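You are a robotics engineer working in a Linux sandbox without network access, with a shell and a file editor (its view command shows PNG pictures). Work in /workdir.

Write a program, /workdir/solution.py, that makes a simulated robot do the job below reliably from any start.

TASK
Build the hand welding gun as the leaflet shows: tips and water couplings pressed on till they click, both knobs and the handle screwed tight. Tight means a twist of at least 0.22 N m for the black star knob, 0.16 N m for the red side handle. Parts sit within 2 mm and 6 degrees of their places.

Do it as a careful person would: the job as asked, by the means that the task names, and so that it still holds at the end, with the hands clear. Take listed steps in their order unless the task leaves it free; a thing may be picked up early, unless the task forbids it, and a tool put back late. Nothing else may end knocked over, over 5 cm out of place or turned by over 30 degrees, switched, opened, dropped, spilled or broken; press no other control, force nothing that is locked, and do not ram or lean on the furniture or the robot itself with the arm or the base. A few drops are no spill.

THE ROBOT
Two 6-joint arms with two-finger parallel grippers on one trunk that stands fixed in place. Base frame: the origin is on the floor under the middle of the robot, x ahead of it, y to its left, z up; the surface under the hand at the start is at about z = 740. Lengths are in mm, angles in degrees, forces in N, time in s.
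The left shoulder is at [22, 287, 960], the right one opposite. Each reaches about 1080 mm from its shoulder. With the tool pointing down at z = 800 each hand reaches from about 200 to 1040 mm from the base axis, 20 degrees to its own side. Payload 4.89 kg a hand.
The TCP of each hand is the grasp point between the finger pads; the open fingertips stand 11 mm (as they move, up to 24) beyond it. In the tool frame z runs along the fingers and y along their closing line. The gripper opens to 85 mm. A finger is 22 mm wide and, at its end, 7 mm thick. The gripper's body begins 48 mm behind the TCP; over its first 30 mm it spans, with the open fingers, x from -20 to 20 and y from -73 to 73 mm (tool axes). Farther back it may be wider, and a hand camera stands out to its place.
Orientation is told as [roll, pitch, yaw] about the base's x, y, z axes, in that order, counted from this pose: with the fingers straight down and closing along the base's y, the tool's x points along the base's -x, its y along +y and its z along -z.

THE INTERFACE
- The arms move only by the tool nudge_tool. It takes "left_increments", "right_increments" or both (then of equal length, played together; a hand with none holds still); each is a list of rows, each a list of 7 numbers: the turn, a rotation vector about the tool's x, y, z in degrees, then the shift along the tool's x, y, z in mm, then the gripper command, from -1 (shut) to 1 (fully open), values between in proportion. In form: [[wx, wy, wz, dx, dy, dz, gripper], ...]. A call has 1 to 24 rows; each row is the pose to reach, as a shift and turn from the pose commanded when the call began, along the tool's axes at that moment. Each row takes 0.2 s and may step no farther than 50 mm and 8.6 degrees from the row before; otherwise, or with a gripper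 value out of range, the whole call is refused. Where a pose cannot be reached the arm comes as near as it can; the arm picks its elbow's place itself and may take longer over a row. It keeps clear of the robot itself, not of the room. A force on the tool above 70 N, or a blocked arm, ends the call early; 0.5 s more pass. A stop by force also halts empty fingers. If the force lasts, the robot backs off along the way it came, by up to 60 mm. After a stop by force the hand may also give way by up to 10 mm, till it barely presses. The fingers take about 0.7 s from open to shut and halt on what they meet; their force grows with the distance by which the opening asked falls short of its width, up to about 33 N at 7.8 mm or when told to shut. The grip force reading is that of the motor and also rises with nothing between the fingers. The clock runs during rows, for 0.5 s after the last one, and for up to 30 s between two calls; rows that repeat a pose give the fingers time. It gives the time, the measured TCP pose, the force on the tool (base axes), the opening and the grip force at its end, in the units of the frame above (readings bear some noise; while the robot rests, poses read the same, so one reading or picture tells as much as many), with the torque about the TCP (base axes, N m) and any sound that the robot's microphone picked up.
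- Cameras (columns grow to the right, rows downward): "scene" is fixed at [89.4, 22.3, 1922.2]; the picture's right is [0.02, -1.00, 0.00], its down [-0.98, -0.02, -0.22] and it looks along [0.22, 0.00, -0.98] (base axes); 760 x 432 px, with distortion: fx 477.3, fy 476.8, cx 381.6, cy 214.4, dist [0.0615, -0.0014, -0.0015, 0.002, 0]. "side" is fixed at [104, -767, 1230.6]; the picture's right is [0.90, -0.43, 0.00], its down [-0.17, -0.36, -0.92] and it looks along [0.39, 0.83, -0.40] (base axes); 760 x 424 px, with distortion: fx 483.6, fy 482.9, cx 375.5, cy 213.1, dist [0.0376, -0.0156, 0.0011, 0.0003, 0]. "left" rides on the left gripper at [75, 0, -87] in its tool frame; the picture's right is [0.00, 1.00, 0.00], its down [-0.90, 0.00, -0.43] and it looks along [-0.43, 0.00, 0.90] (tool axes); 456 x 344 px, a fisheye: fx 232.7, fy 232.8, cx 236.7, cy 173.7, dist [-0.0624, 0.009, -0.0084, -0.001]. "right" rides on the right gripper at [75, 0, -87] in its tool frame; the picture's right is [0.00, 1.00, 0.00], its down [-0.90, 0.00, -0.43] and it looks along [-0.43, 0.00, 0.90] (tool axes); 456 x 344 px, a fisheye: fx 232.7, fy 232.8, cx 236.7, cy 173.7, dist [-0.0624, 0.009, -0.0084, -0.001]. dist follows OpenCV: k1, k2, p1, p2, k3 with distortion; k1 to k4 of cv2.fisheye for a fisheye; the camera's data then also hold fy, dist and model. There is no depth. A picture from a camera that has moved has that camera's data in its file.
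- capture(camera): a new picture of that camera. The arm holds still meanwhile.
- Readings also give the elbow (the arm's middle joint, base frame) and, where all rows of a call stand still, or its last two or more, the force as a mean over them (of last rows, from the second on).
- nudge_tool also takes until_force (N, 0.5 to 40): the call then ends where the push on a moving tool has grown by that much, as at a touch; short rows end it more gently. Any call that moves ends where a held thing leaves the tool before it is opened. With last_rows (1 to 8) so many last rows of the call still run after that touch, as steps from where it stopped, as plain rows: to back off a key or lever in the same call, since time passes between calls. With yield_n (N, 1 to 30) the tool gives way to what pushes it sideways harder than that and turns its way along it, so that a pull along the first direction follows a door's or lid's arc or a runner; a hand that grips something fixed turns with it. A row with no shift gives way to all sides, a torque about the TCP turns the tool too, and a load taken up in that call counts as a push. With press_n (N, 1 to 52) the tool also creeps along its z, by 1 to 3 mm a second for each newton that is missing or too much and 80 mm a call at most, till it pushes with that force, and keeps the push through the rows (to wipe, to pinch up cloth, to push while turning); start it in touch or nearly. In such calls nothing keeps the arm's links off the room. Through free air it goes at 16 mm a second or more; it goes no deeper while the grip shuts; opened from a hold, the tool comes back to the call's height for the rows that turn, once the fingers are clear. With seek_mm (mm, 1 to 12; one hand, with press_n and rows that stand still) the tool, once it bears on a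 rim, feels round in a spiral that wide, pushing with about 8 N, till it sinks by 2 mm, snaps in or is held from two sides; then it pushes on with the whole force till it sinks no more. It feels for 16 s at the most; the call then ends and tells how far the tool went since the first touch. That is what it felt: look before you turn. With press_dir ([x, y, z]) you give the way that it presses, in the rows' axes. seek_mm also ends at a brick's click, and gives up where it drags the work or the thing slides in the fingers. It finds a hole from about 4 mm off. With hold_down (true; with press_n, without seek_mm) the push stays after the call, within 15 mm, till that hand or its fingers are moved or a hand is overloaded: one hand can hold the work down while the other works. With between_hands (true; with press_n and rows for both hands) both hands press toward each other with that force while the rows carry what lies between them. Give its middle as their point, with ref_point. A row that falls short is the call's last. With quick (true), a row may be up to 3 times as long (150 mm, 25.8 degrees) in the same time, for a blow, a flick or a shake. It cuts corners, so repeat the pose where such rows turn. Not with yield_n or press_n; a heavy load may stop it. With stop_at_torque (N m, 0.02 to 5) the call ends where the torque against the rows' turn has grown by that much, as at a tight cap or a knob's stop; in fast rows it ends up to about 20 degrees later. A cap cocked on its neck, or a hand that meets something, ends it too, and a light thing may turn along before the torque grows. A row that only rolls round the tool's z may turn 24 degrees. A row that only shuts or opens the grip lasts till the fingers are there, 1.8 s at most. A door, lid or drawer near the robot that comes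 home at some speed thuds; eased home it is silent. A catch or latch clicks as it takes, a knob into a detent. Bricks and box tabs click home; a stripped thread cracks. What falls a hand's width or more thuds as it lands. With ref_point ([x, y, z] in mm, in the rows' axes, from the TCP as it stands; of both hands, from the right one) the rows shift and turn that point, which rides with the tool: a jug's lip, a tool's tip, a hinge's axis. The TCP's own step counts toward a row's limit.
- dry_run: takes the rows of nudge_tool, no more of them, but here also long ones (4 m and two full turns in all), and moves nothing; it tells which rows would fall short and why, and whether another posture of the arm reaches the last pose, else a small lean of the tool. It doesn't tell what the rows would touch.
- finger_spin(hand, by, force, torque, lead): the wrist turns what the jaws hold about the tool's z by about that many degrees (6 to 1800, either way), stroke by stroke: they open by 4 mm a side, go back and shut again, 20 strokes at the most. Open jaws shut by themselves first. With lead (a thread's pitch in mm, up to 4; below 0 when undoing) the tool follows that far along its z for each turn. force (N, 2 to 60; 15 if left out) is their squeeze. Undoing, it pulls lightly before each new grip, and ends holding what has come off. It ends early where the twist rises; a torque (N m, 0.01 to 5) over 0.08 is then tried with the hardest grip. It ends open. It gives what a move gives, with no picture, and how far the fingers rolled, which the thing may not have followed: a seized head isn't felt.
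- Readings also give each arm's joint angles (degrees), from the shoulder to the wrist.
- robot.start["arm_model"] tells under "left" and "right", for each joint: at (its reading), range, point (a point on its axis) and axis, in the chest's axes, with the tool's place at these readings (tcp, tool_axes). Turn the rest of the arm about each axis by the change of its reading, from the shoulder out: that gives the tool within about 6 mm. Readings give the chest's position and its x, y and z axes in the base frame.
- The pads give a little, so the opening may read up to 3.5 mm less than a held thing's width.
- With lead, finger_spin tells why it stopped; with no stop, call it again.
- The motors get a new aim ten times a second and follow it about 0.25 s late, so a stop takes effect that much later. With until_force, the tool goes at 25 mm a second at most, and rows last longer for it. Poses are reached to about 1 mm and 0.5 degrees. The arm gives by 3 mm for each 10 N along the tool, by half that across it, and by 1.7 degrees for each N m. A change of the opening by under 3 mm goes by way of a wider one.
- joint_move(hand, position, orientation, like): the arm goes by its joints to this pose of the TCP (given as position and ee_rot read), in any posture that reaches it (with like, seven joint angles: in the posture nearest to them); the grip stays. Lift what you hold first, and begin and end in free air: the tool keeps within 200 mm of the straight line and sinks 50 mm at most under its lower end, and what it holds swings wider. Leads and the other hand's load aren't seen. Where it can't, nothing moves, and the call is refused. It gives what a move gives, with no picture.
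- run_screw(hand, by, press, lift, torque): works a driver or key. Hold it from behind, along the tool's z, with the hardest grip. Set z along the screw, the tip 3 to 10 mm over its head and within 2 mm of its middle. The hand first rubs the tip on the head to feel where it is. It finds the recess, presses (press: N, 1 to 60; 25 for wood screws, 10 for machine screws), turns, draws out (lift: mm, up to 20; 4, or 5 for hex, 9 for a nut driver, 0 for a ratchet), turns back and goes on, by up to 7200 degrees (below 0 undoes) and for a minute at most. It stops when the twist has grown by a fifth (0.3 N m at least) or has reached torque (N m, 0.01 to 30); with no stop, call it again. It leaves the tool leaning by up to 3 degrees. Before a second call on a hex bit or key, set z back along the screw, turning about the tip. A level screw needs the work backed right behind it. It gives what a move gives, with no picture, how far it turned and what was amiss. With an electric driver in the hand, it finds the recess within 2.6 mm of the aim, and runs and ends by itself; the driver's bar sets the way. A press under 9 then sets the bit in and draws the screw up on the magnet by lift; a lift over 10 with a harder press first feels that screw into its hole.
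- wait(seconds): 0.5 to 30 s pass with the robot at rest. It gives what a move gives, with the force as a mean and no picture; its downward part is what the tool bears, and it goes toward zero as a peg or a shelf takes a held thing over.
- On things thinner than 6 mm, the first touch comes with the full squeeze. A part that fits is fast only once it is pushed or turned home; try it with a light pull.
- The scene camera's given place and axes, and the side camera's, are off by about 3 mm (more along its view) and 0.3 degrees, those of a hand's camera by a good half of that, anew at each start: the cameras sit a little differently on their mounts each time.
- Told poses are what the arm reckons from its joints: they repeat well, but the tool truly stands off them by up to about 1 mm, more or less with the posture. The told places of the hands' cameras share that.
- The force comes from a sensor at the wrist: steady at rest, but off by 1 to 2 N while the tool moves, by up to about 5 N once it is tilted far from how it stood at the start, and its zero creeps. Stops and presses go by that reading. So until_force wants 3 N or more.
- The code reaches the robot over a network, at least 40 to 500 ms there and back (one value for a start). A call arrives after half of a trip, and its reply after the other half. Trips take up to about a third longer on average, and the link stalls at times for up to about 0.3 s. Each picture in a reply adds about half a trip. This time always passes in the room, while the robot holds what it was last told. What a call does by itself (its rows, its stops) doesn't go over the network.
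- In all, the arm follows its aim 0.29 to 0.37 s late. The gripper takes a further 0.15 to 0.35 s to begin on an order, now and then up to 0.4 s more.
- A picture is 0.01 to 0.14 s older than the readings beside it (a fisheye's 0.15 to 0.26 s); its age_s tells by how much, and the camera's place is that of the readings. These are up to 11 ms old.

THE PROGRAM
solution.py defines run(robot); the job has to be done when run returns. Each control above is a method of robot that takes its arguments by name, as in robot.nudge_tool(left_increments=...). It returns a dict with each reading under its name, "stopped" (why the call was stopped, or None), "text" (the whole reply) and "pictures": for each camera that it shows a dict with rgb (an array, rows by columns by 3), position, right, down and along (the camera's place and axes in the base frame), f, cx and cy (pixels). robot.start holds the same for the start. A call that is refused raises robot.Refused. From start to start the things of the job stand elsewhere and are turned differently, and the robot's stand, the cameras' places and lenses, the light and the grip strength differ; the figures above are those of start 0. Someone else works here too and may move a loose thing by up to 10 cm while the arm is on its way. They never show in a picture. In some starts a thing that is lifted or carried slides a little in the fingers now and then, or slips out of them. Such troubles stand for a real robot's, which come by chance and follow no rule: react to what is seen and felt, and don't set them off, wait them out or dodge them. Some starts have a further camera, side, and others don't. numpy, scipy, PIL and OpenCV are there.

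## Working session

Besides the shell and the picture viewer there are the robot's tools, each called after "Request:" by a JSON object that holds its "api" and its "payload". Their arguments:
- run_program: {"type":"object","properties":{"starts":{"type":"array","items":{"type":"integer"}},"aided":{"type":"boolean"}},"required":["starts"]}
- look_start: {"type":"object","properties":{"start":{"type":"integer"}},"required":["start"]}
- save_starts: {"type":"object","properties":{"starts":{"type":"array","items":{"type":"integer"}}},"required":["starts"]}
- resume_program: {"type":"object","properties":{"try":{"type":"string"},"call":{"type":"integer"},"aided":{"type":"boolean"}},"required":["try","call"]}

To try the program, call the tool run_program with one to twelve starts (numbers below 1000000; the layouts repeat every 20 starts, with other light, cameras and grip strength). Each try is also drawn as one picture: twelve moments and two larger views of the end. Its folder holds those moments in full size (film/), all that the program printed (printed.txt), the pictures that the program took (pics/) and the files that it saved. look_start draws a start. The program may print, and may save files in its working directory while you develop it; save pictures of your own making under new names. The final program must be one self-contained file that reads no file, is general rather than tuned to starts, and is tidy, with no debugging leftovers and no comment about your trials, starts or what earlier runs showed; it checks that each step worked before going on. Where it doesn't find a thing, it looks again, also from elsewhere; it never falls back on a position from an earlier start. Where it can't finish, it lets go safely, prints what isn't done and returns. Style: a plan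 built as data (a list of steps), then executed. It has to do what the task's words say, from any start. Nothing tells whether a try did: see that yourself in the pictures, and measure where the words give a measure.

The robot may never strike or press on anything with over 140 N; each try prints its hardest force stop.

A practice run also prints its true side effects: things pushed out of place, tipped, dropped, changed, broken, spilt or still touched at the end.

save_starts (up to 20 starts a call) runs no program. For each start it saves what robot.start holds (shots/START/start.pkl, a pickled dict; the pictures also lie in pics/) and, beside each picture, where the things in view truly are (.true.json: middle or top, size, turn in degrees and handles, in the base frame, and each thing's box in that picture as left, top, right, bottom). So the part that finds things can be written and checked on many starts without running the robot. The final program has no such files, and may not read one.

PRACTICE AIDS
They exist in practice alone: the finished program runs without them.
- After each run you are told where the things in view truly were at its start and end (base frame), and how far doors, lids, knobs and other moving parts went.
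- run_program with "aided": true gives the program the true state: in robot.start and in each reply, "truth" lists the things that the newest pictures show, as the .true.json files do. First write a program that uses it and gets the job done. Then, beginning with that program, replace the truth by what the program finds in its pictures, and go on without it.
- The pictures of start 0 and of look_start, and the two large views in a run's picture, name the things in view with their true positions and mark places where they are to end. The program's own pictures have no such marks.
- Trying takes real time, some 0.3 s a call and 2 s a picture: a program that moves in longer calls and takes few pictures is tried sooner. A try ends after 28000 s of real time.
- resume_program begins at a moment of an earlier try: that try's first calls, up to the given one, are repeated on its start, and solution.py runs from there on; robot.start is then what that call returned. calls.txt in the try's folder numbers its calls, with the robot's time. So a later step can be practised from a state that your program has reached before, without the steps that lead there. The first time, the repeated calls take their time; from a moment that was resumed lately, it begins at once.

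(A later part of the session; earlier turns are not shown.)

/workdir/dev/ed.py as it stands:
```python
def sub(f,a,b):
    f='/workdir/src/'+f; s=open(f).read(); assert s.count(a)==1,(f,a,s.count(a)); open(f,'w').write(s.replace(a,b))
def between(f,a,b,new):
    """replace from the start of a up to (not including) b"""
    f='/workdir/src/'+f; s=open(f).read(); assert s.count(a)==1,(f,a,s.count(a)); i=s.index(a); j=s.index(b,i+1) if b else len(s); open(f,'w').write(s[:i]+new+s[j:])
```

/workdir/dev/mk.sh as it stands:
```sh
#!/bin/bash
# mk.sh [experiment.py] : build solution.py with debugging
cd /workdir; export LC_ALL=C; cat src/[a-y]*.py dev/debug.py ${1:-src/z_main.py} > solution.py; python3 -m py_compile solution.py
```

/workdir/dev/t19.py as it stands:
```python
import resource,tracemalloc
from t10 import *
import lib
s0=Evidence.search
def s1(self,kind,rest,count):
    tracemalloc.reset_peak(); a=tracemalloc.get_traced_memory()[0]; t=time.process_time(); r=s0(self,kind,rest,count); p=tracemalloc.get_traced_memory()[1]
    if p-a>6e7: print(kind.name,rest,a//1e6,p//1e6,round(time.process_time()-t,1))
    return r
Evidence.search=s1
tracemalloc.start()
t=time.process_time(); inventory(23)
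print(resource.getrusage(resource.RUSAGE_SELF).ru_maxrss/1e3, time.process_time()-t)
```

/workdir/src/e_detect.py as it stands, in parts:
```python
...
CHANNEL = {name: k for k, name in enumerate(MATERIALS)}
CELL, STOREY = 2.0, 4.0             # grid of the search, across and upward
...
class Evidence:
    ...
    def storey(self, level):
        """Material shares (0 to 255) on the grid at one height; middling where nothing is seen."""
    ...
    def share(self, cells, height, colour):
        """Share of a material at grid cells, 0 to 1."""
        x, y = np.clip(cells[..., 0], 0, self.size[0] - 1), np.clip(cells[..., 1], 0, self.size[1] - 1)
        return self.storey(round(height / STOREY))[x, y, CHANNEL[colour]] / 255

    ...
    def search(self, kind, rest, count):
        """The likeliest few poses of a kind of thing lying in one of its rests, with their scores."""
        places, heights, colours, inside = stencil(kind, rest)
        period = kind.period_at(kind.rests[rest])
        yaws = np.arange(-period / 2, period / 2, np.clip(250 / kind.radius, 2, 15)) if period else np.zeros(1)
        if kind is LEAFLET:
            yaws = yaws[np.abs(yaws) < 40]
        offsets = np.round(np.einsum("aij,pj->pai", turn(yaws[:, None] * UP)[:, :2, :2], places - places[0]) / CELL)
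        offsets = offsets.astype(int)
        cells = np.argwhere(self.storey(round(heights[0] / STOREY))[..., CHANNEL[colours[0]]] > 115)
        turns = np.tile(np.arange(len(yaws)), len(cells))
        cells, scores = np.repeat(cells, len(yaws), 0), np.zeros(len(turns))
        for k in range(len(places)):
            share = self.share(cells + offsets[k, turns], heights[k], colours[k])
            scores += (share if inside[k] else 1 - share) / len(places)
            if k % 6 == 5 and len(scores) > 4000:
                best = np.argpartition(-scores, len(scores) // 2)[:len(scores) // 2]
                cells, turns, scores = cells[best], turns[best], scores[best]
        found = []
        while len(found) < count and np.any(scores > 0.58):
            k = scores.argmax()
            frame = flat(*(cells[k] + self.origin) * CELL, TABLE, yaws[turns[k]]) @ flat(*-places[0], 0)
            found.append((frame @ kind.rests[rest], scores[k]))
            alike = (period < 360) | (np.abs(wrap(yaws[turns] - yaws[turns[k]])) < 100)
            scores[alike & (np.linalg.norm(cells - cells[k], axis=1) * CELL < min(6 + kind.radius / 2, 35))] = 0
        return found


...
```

```bash
cd /workdir/dev && python3 - <<'E'
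from ed import *
between('e_detect.py','        offsets = offsets.astype(int)','        for k in range(len(places)):','''        offsets, coarse = offsets.astype(np.int16), 1 + (kind.radius > 150)
        first = self.storey(round(heights[0] / STOREY))[::coarse, ::coarse, CHANNEL[colours[0]]]
        cells = coarse * np.argwhere(first > 115).astype(np.int16)
        turns = np.tile(np.arange(len(yaws), dtype=np.int16), len(cells))
        cells, scores = np.repeat(cells, len(yaws), 0), np.zeros(len(turns), np.float32)
''')
sub('e_detect.py','CHANNEL[colour]] / 255','CHANNEL[colour]] / np.float32(255)')
E
python3 t19.py; python3 t10.py 36 25 | cut -c1-250; ./mk.sh
```

```text
jig 0 132.0 284.0 2.1
long arm 0 140.0 214.0 0.7
air cylinder 0 142.0 238.0 0.7
386.244 36.309465388
36 17s 22 jig [-1.59 -0.82] 0.21 leaf [146.73 -10.  ] 0 0.21 ['MISS long copper arm 17'] ['steel c 0.11', 'blue co 0.12', 'air cyl 0.14', 'nylon s 0.14'] [] [(np.float64(1.0), np.float64(756.0)), (np.float64(-1.0), np.float64(756.0))]
25 16s 22 jig [-0.91 -1.36] 0.23 leaf [157.34 -38.77] 6 0.21 [] ['blue co 0.11', 'star kn 0.15', 'flanged 0.16', 'steel c 0.17'] [] [(np.float64(-1.0), np.float64(756.0)), (np.float64(1.0), np.float64(756.0))]
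```

Request:
{"api": "run_program", "payload": {"starts": [40,41,44,45,46,47,48,49,50,55]}}

```text
start 40: the program ran to its end; ended at 389 s after 232 calls; force stops 0; side effects: none; picture: runs/017_start40/film.png
truly, at the start (base frame, mm): flanged bush middle [261.0, 3.0, 750.0], turned -161.0 degrees; short copper arm middle [435.0, 513.0, 748.0], turned -99.0 degrees; long copper arm middle [288.0, 561.0, 760.0], turned -75.0 degrees; air cylinder middle [461.0, 681.0, 759.0], turned -79.0 degrees; clevis pin middle [482.0, 31.0, 758.0], turned -167.0 degrees; clevis pin middle [599.0, 198.0, 758.0], turned -19.0 degrees; copper shunt middle [621.0, 543.0, 747.0], turned -136.0 degrees; steel collar middle [326.0, -276.0, 746.0], turned 78.0 degrees; steel collar middle [453.0, -7.0, 746.0], turned -77.0 degrees; nylon spacer middle [275.0, 330.0, 753.0], turned 104.0 degrees; nylon spacer middle [382.0, -113.0, 753.0], turned -148.0 degrees; nylon spacer middle [324.0, -66.0, 753.0], turned 175.0 degrees; yellow side plate middle [451.0, -250.0, 758.0], turned 17.0 degrees; copper gun tip middle [285.0, 131.0, 756.0], turned -90.0 degrees; copper gun tip middle [285.0, 87.0, 756.0], turned -90.0 degrees; black star knob middle [307.0, -220.0, 751.0], turned -140.0 degrees
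truly, at the end (base frame, mm): flanged bush middle [495.0, 170.0, 786.0], turned -141.0 degrees; short copper arm middle [394.0, 131.0, 790.0], turned -90.0 degrees; long copper arm middle [489.0, 153.0, 802.0], turned -91.0 degrees; air cylinder middle [429.0, 253.0, 805.0], turned -90.0 degrees; clevis pin middle [482.0, 31.0, 758.0], turned -167.0 degrees; clevis pin middle [599.0, 198.0, 758.0], turned -19.0 degrees; copper shunt middle [621.0, 543.0, 747.0], turned -136.0 degrees; steel collar middle [326.0, -276.0, 746.0], turned 78.0 degrees; steel collar middle [453.0, -7.0, 746.0], turned -77.0 degrees; nylon spacer middle [275.0, 330.0, 753.0], turned 104.0 degrees; nylon spacer middle [382.0, -113.0, 753.0], turned -148.0 degrees; nylon spacer middle [324.0, -66.0, 753.0], turned 175.0 degrees; yellow side plate middle [451.0, -250.0, 758.0], turned 17.0 degrees; copper gun tip middle [285.0, 131.0, 756.0], turned -90.0 degrees; copper gun tip middle [285.0, 87.0, 756.0], turned -90.0 degrees; black star knob middle [307.0, -220.0, 751.0], turned -140.0 degrees
Stopped: the clevis pin is not between the fingers. Not done: clevis pin through the rear lug; clevis pin through the rod's eye; shunt on its two studs; collar on the long arm's stud; collar on the bus bar's stud; spacer on the pivot; spacer on the plain stud; spacer on the threaded stud; side plate on the spacers; knob on the pivot; knob on the threaded stud; tip on the long arm; tip on the short arm; side handle; red coupling; blue coupling

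start 41: the program ran to its end; ended at 711 s after 356 calls; force stops 0; side effects: none; picture: runs/017_start41/film.png
truly, at the start (base frame, mm): flanged bush middle [613.0, -225.0, 750.0], turned 6.0 degrees; short copper arm middle [407.0, 554.0, 748.0], turned -93.0 degrees; long copper arm middle [318.0, 504.0, 760.0], turned -88.0 degrees; air cylinder middle [523.0, 736.0, 759.0], turned 8.0 degrees; clevis pin middle [537.0, -232.0, 758.0], turned -117.0 degrees; clevis pin middle [331.0, 285.0, 758.0], turned 55.0 degrees; copper shunt middle [772.0, 648.0, 747.0], turned 110.0 degrees; steel collar middle [637.0, 192.0, 746.0], turned 36.0 degrees; steel collar middle [371.0, -203.0, 746.0], turned -149.0 degrees; nylon spacer middle [336.0, -275.0, 753.0], turned 123.0 degrees; nylon spacer middle [371.0, 233.0, 753.0], turned 64.0 degrees; nylon spacer middle [339.0, -10.0, 753.0], turned 55.0 degrees; yellow side plate middle [476.0, -88.0, 758.0], turned -73.0 degrees; copper gun tip middle [335.0, 181.0, 756.0], turned -90.0 degrees; copper gun tip middle [335.0, 137.0, 756.0], turned -90.0 degrees; black star knob middle [530.0, 103.0, 752.0], turned 122.0 degrees
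truly, at the end (base frame, mm): flanged bush middle [545.0, 220.0, 786.0], turned 51.0 degrees; short copper arm middle [444.0, 180.0, 790.0], turned -90.0 degrees; long copper arm middle [540.0, 202.0, 802.0], turned -90.0 degrees; air cylinder middle [480.0, 303.0, 805.0], turned -90.0 degrees; clevis pin middle [563.0, -179.0, 758.0], turned 33.0 degrees; clevis pin middle [415.0, 303.0, 804.0], turned -20.0 degrees; copper shunt middle [772.0, 648.0, 747.0], turned 110.0 degrees; steel collar middle [637.0, 192.0, 746.0], turned 36.0 degrees; steel collar middle [371.0, -203.0, 746.0], turned -149.0 degrees; nylon spacer middle [336.0, -275.0, 753.0], turned 123.0 degrees; nylon spacer middle [371.0, 233.0, 753.0], turned 64.0 degrees; nylon spacer middle [339.0, -10.0, 753.0], turned 55.0 degrees; yellow side plate middle [476.0, -88.0, 758.0], turned -73.0 degrees; copper gun tip middle [335.0, 181.0, 756.0], turned -90.0 degrees; copper gun tip middle [335.0, 137.0, 756.0], turned -90.0 degrees; black star knob middle [665.0, 102.0, 751.0], turned 135.0 degrees
Stopped: no way to take hold. Not done: clevis pin through the rod's eye; shunt on its two studs; collar on the long arm's stud; collar on the bus bar's stud; spacer on the pivot; spacer on the plain stud; spacer on the threaded stud; side plate on the spacers; knob on the pivot; knob on the threaded stud; tip on the long arm; tip on the short arm; side handle; red coupling; blue coupling

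start 44: the program ran to its end; ended at 242 s after 100 calls; force stops 0; side effects: none; picture: runs/017_start44/film.png
truly, at the start (base frame, mm): flanged bush middle [565.0, 60.0, 750.0], turned 36.0 degrees; short copper arm middle [360.0, 482.0, 748.0], turned -88.0 degrees; long copper arm middle [288.0, 410.0, 760.0], turned -84.0 degrees; air cylinder middle [596.0, 580.0, 759.0], turned 13.0 degrees; clevis pin middle [343.0, -35.0, 758.0], turned -173.0 degrees; clevis pin middle [297.0, 13.0, 758.0], turned -78.0 degrees; copper shunt middle [472.0, 436.0, 747.0], turned -126.0 degrees; steel collar middle [621.0, -87.0, 746.0], turned 144.0 degrees; steel collar middle [323.0, -163.0, 746.0], turned 101.0 degrees; nylon spacer middle [356.0, -119.0, 753.0], turned 24.0 degrees; nylon spacer middle [542.0, 8.0, 753.0], turned -110.0 degrees; nylon spacer middle [620.0, 33.0, 753.0], turned -68.0 degrees; yellow side plate middle [553.0, -240.0, 758.0], turned 84.0 degrees; copper gun tip middle [285.0, 131.0, 756.0], turned -90.0 degrees; copper gun tip middle [285.0, 87.0, 756.0], turned -90.0 degrees; black star knob middle [277.0, -269.0, 751.0], turned -133.0 degrees
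truly, at the end (base frame, mm): flanged bush middle [495.0, 170.0, 786.0], turned 63.0 degrees; short copper arm middle [360.0, 482.0, 748.0], turned -88.0 degrees; long copper arm middle [288.0, 410.0, 760.0], turned -84.0 degrees; air cylinder middle [596.0, 580.0, 759.0], turned 13.0 degrees; clevis pin middle [343.0, -35.0, 758.0], turned -173.0 degrees; clevis pin middle [297.0, 13.0, 758.0], turned -78.0 degrees; copper shunt middle [472.0, 436.0, 747.0], turned -126.0 degrees; steel collar middle [621.0, -87.0, 746.0], turned 144.0 degrees; steel collar middle [323.0, -163.0, 746.0], turned 101.0 degrees; nylon spacer middle [356.0, -119.0, 753.0], turned 24.0 degrees; nylon spacer middle [542.0, 8.0, 753.0], turned -110.0 degrees; nylon spacer middle [620.0, 33.0, 753.0], turned -68.0 degrees; yellow side plate middle [553.0, -240.0, 758.0], turned 84.0 degrees; copper gun tip middle [285.0, 131.0, 756.0], turned -90.0 degrees; copper gun tip middle [285.0, 87.0, 756.0], turned -90.0 degrees; black star knob middle [277.0, -269.0, 751.0], turned -133.0 degrees
Stopped: the long arm cannot be gripped where it lies. Not done: long arm on the bush; short arm on its two studs; air cylinder between post and long arm; clevis pin through the rear lug; clevis pin through the rod's eye; shunt on its two studs; collar on the long arm's stud; collar on the bus bar's stud; spacer on the pivot; spacer on the plain stud; spacer on the threaded stud; side plate on the spacers; knob on the pivot; knob on the threaded stud; tip on the long arm; tip on the short arm; side handle; red coupling; blue coupling

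start 45: the program ran to its end; ended at 1233 s after 494 calls; force stops 0; side effects: none; picture: runs/017_start45/film.png
truly, at the start (base frame, mm): flanged bush middle [587.0, -405.0, 750.0], turned 42.0 degrees; short copper arm middle [524.0, 424.0, 748.0], turned -68.0 degrees; long copper arm middle [383.0, 353.0, 760.0], turned -85.0 degrees; air cylinder middle [630.0, 366.0, 759.0], turned 171.0 degrees; clevis pin middle [459.0, -104.0, 758.0], turned 8.0 degrees; clevis pin middle [504.0, -89.0, 758.0], turned -166.0 degrees; copper shunt middle [771.0, 508.0, 747.0], turned -47.0 degrees; steel collar middle [483.0, -425.0, 746.0], turned -53.0 degrees; steel collar middle [382.0, -85.0, 746.0], turned 56.0 degrees; nylon spacer middle [424.0, -368.0, 753.0], turned 51.0 degrees; nylon spacer middle [740.0, -230.0, 753.0], turned 127.0 degrees; nylon spacer middle [665.0, -4.0, 753.0], turned 13.0 degrees; yellow side plate middle [535.0, -297.0, 758.0], turned -86.0 degrees; copper gun tip middle [385.0, 32.0, 756.0], turned -90.0 degrees; copper gun tip middle [385.0, -12.0, 756.0], turned -90.0 degrees; black star knob middle [392.0, -173.0, 751.0], turned 38.0 degrees
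truly, at the end (base frame, mm): flanged bush middle [595.0, 70.0, 786.0], turned 87.0 degrees; short copper arm middle [493.0, 31.0, 790.0], turned -90.0 degrees; long copper arm middle [590.0, 52.0, 802.0], turned -90.0 degrees; air cylinder middle [530.0, 153.0, 805.0], turned -90.0 degrees; clevis pin middle [465.0, 153.0, 804.0], turned 38.0 degrees; clevis pin middle [595.0, 153.0, 804.0], turned -136.0 degrees; copper shunt middle [567.0, 11.0, 805.0], turned -90.0 degrees; steel collar middle [538.0, 29.0, 818.0], turned -8.0 degrees; steel collar middle [595.0, 29.0, 818.0], turned 86.0 degrees; nylon spacer middle [595.0, 70.0, 811.0], turned 95.0 degrees; nylon spacer middle [485.0, 105.0, 811.0], turned 156.0 degrees; nylon spacer middle [485.0, 55.0, 811.0], turned 29.0 degrees; yellow side plate middle [540.0, 67.0, 842.0], turned -90.0 degrees; copper gun tip middle [512.0, -49.0, 790.0], turned -90.0 degrees; copper gun tip middle [566.0, -49.0, 790.0], turned -90.0 degrees; black star knob middle [485.0, 55.0, 839.0], turned -2.0 degrees

start 46: the program ran to its end; ended at 741 s after 311 calls; force stops 0; side effects: none; picture: runs/017_start46/film.png
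truly, at the start (base frame, mm): flanged bush middle [289.0, -260.0, 750.0], turned 6.0 degrees; short copper arm middle [389.0, 450.0, 748.0], turned -91.0 degrees; long copper arm middle [297.0, 477.0, 760.0], turned -86.0 degrees; air cylinder middle [478.0, 474.0, 759.0], turned 151.0 degrees; clevis pin middle [360.0, -217.0, 758.0], turned 143.0 degrees; clevis pin middle [582.0, -88.0, 758.0], turned 52.0 degrees; copper shunt middle [654.0, 447.0, 747.0], turned -167.0 degrees; steel collar middle [442.0, -73.0, 746.0], turned -15.0 degrees; steel collar middle [313.0, 232.0, 746.0], turned 122.0 degrees; nylon spacer middle [641.0, -132.0, 753.0], turned -163.0 degrees; nylon spacer middle [493.0, -77.0, 753.0], turned 31.0 degrees; nylon spacer middle [310.0, -199.0, 753.0], turned 11.0 degrees; yellow side plate middle [475.0, -273.0, 758.0], turned -90.0 degrees; copper gun tip middle [285.0, 31.0, 756.0], turned -90.0 degrees; copper gun tip middle [285.0, -13.0, 756.0], turned -90.0 degrees; black star knob middle [443.0, -401.0, 751.0], turned -38.0 degrees
truly, at the end (base frame, mm): flanged bush middle [495.0, 70.0, 786.0], turned 50.0 degrees; short copper arm middle [393.0, 30.0, 790.0], turned -90.0 degrees; long copper arm middle [490.0, 52.0, 802.0], turned -91.0 degrees; air cylinder middle [430.0, 153.0, 805.0], turned -90.0 degrees; clevis pin middle [496.0, 153.0, 804.0], turned 172.0 degrees; clevis pin middle [365.0, 153.0, 804.0], turned 68.0 degrees; copper shunt middle [466.0, 11.0, 805.0], turned -90.0 degrees; steel collar middle [438.0, 29.0, 818.0], turned 1.0 degrees; steel collar middle [495.0, 29.0, 818.0], turned 91.0 degrees; nylon spacer middle [641.0, -132.0, 753.0], turned -163.0 degrees; nylon spacer middle [495.0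, 70.0, 811.0], turned 46.0 degrees; nylon spacer middle [310.0, -199.0, 753.0], turned 11.0 degrees; yellow side plate middle [475.0, -273.0, 758.0], turned -90.0 degrees; copper gun tip middle [285.0, 31.0, 756.0], turned -90.0 degrees; copper gun tip middle [285.0, -13.0, 756.0], turned -90.0 degrees; black star knob middle [443.0, -401.0, 751.0], turned -38.0 degrees
Stopped: the tip cannot be gripped where it lies. Not done: spacer on the plain stud; spacer on the threaded stud; side plate on the spacers; knob on the pivot; knob on the threaded stud; tip on the long arm; tip on the short arm; side handle; red coupling; blue coupling

start 47: the program ran to its end; ended at 1075 s after 471 calls; force stops 0; side effects: none; picture: runs/017_start47/film.png
truly, at the start (base frame, mm): flanged bush middle [335.0, -81.0, 750.0], turned -65.0 degrees; short copper arm middle [418.0, 564.0, 748.0], turned -91.0 degrees; long copper arm middle [333.0, 464.0, 760.0], turned -91.0 degrees; air cylinder middle [472.0, 541.0, 759.0], turned -180.0 degrees; clevis pin middle [622.0, 128.0, 758.0], turned -15.0 degrees; clevis pin middle [686.0, 188.0, 758.0], turned 121.0 degrees; copper shunt middle [618.0, 473.0, 747.0], turned -134.0 degrees; steel collar middle [307.0, 263.0, 746.0], turned 43.0 degrees; steel collar middle [386.0, -272.0, 746.0], turned 127.0 degrees; nylon spacer middle [359.0, -27.0, 753.0], turned 58.0 degrees; nylon spacer middle [643.0, 87.0, 753.0], turned -42.0 degrees; nylon spacer middle [353.0, 78.0, 753.0], turned 37.0 degrees; yellow side plate middle [710.0, -153.0, 758.0], turned 124.0 degrees; copper gun tip middle [335.0, 181.0, 756.0], turned -90.0 degrees; copper gun tip middle [335.0, 137.0, 756.0], turned -90.0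 degrees; black star knob middle [457.0, -178.0, 751.0], turned -25.0 degrees
truly, at the end (base frame, mm): flanged bush middle [545.0, 220.0, 786.0], turned -10.0 degrees; short copper arm middle [443.0, 180.0, 790.0], turned -90.0 degrees; long copper arm middle [540.0, 202.0, 802.0], turned -90.0 degrees; air cylinder middle [480.0, 303.0, 805.0], turned -90.0 degrees; clevis pin middle [415.0, 303.0, 804.0], turned 0.0 degrees; clevis pin middle [545.0, 303.0, 804.0], turned 136.0 degrees; copper shunt middle [517.0, 160.0, 805.0], turned -90.0 degrees; steel collar middle [545.0, 179.0, 818.0], turned 14.0 degrees; steel collar middle [488.0, 179.0, 818.0], turned 166.0 degrees; nylon spacer middle [545.0, 220.0, 811.0], turned 58.0 degrees; nylon spacer middle [435.0, 255.0, 811.0], turned -27.0 degrees; nylon spacer middle [435.0, 205.0, 811.0], turned 67.0 degrees; yellow side plate middle [490.0, 217.0, 842.0], turned -90.0 degrees; copper gun tip middle [335.0, 181.0, 756.0], turned -90.0 degrees; copper gun tip middle [335.0, 137.0, 756.0], turned -90.0 degrees; black star knob middle [545.0, 220.0, 839.0], turned -84.0 degrees
Stopped: the star knob is not between the fingers. Not done: knob on the threaded stud; tip on the long arm; tip on the short arm; side handle; red coupling; blue coupling

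start 48: the program ran to its end; ended at 1048 s after 420 calls; force stops 0; side effects: none; picture: runs/017_start48/film.png
truly, at the start (base frame, mm): flanged bush middle [399.0, 70.0, 750.0], turned 111.0 degrees; short copper arm middle [420.0, 574.0, 748.0], turned -76.0 degrees; long copper arm middle [335.0, 513.0, 760.0], turned -92.0 degrees; air cylinder middle [548.0, 532.0, 759.0], turned -178.0 degrees; clevis pin middle [608.0, 186.0, 758.0], turned 81.0 degrees; clevis pin middle [321.0, 54.0, 758.0], turned -155.0 degrees; copper shunt middle [654.0, 626.0, 747.0], turned -173.0 degrees; steel collar middle [376.0, 347.0, 746.0], turned 177.0 degrees; steel collar middle [375.0, -206.0, 746.0], turned 2.0 degrees; nylon spacer middle [273.0, 26.0, 753.0], turned 179.0 degrees; nylon spacer middle [480.0, 77.0, 753.0], turned -75.0 degrees; nylon spacer middle [380.0, -123.0, 753.0], turned -103.0 degrees; yellow side plate middle [527.0, -124.0, 758.0], turned 97.0 degrees; copper gun tip middle [335.0, 181.0, 756.0], turned -90.0 degrees; copper gun tip middle [335.0, 137.0, 756.0], turned -90.0 degrees; black star knob middle [388.0, -65.0, 751.0], turned -98.0 degrees
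truly, at the end (base frame, mm): flanged bush middle [545.0, 220.0, 786.0], turned 146.0 degrees; short copper arm middle [444.0, 180.0, 790.0], turned -90.0 degrees; long copper arm middle [540.0, 202.0, 802.0], turned -90.0 degrees; air cylinder middle [480.0, 303.0, 805.0], turned -90.0 degrees; clevis pin middle [415.0, 303.0, 804.0], turned 96.0 degrees; clevis pin middle [545.0, 303.0, 804.0], turned -110.0 degrees; copper shunt middle [516.0, 161.0, 805.0], turned -90.0 degrees; steel collar middle [488.0, 179.0, 818.0], turned 147.0 degrees; steel collar middle [545.0, 179.0, 818.0], turned 32.0 degrees; nylon spacer middle [545.0, 220.0, 811.0], turned 178.0 degrees; nylon spacer middle [435.0, 255.0, 811.0], turned -74.0 degrees; yellow side plate middle [490.0, 217.0, 842.0], turned -90.0 degrees; copper gun tip middle [466.0, 62.0, 748.0], turned -154.0 degrees; copper gun tip middle [515.0, 101.0, 790.0], turned -90.0 degrees; black star knob middle [545.0, 220.0, 839.0], turned -144.0 degrees; black star knob middle [435.0, 205.0, 839.0], turned 119.0 degrees
Stopped: there is no place to put the tip down. Not done: tip on the short arm; side handle; red coupling; blue coupling

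start 49: the program ran to its end; ended at 554 s after 315 calls; force stops 0; side effects: none; picture: runs/017_start49/film.png
truly, at the start (base frame, mm): flanged bush middle [436.0, -208.0, 750.0], turned -113.0 degrees; short copper arm middle [584.0, 521.0, 748.0], turned -90.0 degrees; long copper arm middle [478.0, 512.0, 760.0], turned -105.0 degrees; air cylinder middle [648.0, 644.0, 759.0], turned 1.0 degrees; clevis pin middle [794.0, 140.0, 758.0], turned 89.0 degrees; clevis pin middle [778.0, -157.0, 758.0], turned -170.0 degrees; copper shunt middle [843.0, 568.0, 747.0], turned -69.0 degrees; steel collar middle [541.0, -9.0, 746.0], turned 63.0 degrees; steel collar middle [484.0, 22.0, 746.0], turned 173.0 degrees; nylon spacer middle [644.0, 19.0, 753.0], turned -133.0 degrees; nylon spacer middle [501.0, 275.0, 753.0], turned 105.0 degrees; nylon spacer middle [523.0, 199.0, 753.0], turned -161.0 degrees; yellow side plate middle [678.0, -249.0, 758.0], turned 89.0 degrees; copper gun tip middle [485.0, 131.0, 756.0], turned -90.0 degrees; copper gun tip middle [485.0, 87.0, 756.0], turned -90.0 degrees; black star knob middle [488.0, -35.0, 751.0], turned -41.0 degrees
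truly, at the end (base frame, mm): flanged bush middle [695.0, 170.0, 786.0], turned -108.0 degrees; short copper arm middle [594.0, 131.0, 790.0], turned -90.0 degrees; long copper arm middle [690.0, 152.0, 802.0], turned -90.0 degrees; air cylinder middle [630.0, 253.0, 805.0], turned -90.0 degrees; clevis pin middle [565.0, 253.0, 804.0], turned 103.0 degrees; clevis pin middle [695.0, 253.0, 804.0], turned -141.0 degrees; copper shunt middle [843.0, 568.0, 747.0], turned -69.0 degrees; steel collar middle [541.0, -9.0, 746.0], turned 63.0 degrees; steel collar middle [484.0, 22.0, 746.0], turned 173.0 degrees; nylon spacer middle [644.0, 19.0, 753.0], turned -133.0 degrees; nylon spacer middle [501.0, 275.0, 753.0], turned 105.0 degrees; nylon spacer middle [523.0, 199.0, 753.0], turned -161.0 degrees; yellow side plate middle [678.0, -249.0, 758.0], turned 89.0 degrees; copper gun tip middle [485.0, 131.0, 756.0], turned -90.0 degrees; copper gun tip middle [485.0, 87.0, 756.0], turned -90.0 degrees; black star knob middle [488.0, -35.0, 751.0], turned -41.0 degrees
Stopped: the hand did not get to its place. Not done: shunt on its two studs; collar on the long arm's stud; collar on the bus bar's stud; spacer on the pivot; spacer on the plain stud; spacer on the threaded stud; side plate on the spacers; knob on the pivot; knob on the threaded stud; tip on the long arm; tip on the short arm; side handle; red coupling; blue coupling

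start 50: the program ran to its end; ended at 1241 s after 559 calls; force stops 0; side effects: none; picture: runs/017_start50/film.png
truly, at the start (base frame, mm): flanged bush middle [311.0, 77.0, 750.0], turned -36.0 degrees; short copper arm middle [413.0, 535.0, 748.0], turned -81.0 degrees; long copper arm middle [318.0, 570.0, 760.0], turned -91.0 degrees; air cylinder middle [616.0, 416.0, 759.0], turned 32.0 degrees; clevis pin middle [304.0, -34.0, 758.0], turned 54.0 degrees; clevis pin middle [657.0, -62.0, 758.0], turned 146.0 degrees; copper shunt middle [775.0, 551.0, 747.0], turned -97.0 degrees; steel collar middle [449.0, 59.0, 746.0], turned 176.0 degrees; steel collar middle [300.0, -117.0, 746.0], turned -97.0 degrees; nylon spacer middle [350.0, -229.0, 753.0], turned 97.0 degrees; nylon spacer middle [656.0, 193.0, 753.0], turned -171.0 degrees; nylon spacer middle [373.0, 46.0, 753.0], turned 66.0 degrees; yellow side plate middle [468.0, -89.0, 758.0], turned -35.0 degrees; copper gun tip middle [335.0, 181.0, 756.0], turned -90.0 degrees; copper gun tip middle [335.0, 137.0, 756.0], turned -90.0 degrees; black star knob middle [588.0, -183.0, 751.0], turned 105.0 degrees
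truly, at the end (base frame, mm): flanged bush middle [545.0, 220.0, 786.0], turned -6.0 degrees; short copper arm middle [444.0, 180.0, 790.0], turned -90.0 degrees; long copper arm middle [540.0, 202.0, 802.0], turned -90.0 degrees; air cylinder middle [480.0, 303.0, 805.0], turned -90.0 degrees; clevis pin middle [545.0, 303.0, 804.0], turned 99.0 degrees; clevis pin middle [415.0, 303.0, 804.0], turned 174.0 degrees; copper shunt middle [517.0, 161.0, 805.0], turned -90.0 degrees; steel collar middle [488.0, 179.0, 818.0], turned 176.0 degrees; steel collar middle [545.0, 179.0, 818.0], turned -77.0 degrees; nylon spacer middle [435.0, 205.0, 811.0], turned 128.0 degrees; nylon spacer middle [435.0, 255.0, 811.0], turned -156.0 degrees; nylon spacer middle [545.0, 220.0, 811.0], turned 65.0 degrees; yellow side plate middle [490.0, 217.0, 842.0], turned -90.0 degrees; copper gun tip middle [531.0, 93.0, 748.0], turned 156.0 degrees; copper gun tip middle [517.0, 101.0, 790.0], turned -90.0 degrees; black star knob middle [545.0, 220.0, 839.0], turned 100.0 degrees
Stopped: there is no place to put the tip down. Not done: tip on the short arm; side handle; red coupling; blue coupling

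start 55: the program ran to its end; ended at 508 s after 253 calls; force stops 0; side effects: none; picture: runs/017_start55/film.png
truly, at the start (base frame, mm): flanged bush middle [655.0, -263.0, 750.0], turned -16.0 degrees; short copper arm middle [667.0, 617.0, 748.0], turned -114.0 degrees; long copper arm middle [567.0, 595.0, 760.0], turned -93.0 degrees; air cylinder middle [785.0, 661.0, 759.0], turned 153.0 degrees; clevis pin middle [605.0, -292.0, 758.0], turned -26.0 degrees; clevis pin middle [589.0, 204.0, 758.0], turned 77.0 degrees; copper shunt middle [918.0, 516.0, 747.0], turned 119.0 degrees; steel collar middle [609.0, -6.0, 746.0], turned -31.0 degrees; steel collar middle [546.0, 280.0, 746.0], turned 125.0 degrees; nylon spacer middle [810.0, 82.0, 753.0], turned -107.0 degrees; nylon spacer middle [857.0, -87.0, 753.0], turned 16.0 degrees; nylon spacer middle [628.0, -214.0, 753.0], turned -18.0 degrees; yellow side plate middle [754.0, -207.0, 758.0], turned -9.0 degrees; copper gun tip middle [535.0, 181.0, 756.0], turned -90.0 degrees; copper gun tip middle [535.0, 137.0, 756.0], turned -90.0 degrees; black star knob middle [783.0, -60.0, 751.0], turned -178.0 degrees
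truly, at the end (base frame, mm): flanged bush middle [745.0, 220.0, 787.0], turned 29.0 degrees; short copper arm middle [643.0, 180.0, 790.0], turned -90.0 degrees; long copper arm middle [741.0, 202.0, 802.0], turned -89.0 degrees; air cylinder middle [680.0, 304.0, 805.0], turned -89.0 degrees; clevis pin middle [615.0, 303.0, 804.0], turned 18.0 degrees; clevis pin middle [589.0, 204.0, 758.0], turned 77.0 degrees; copper shunt middle [918.0, 516.0, 747.0], turned 119.0 degrees; steel collar middle [609.0, -6.0, 746.0], turned -31.0 degrees; steel collar middle [546.0, 280.0, 746.0], turned 125.0 degrees; nylon spacer middle [810.0, 82.0, 753.0], turned -107.0 degrees; nylon spacer middle [857.0, -87.0, 753.0], turned 16.0 degrees; nylon spacer middle [628.0, -214.0, 753.0], turned -18.0 degrees; yellow side plate middle [754.0, -207.0, 758.0], turned -9.0 degrees; copper gun tip middle [535.0, 181.0, 756.0], turned -90.0 degrees; copper gun tip middle [535.0, 137.0, 756.0], turned -90.0 degrees; black star knob middle [783.0, -60.0, 751.0], turned -178.0 degrees
Stopped: the clevis pin is not where it was. Not done: clevis pin through the rod's eye; shunt on its two studs; collar on the long arm's stud; collar on the bus bar's stud; spacer on the pivot; spacer on the plain stud; spacer on the threaded stud; side plate on the spacers; knob on the pivot; knob on the threaded stud; tip on the long arm; tip on the short arm; side handle; red coupling; blue coupling
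```

```bash
cd /workdir/dev; sort -k4 -n mem.log | tail -1; python3 rs.py 17 | wc
```

```text
17:31:47 Mem: 3984 2526 1190 13 3.40
    108    2155   13451
```

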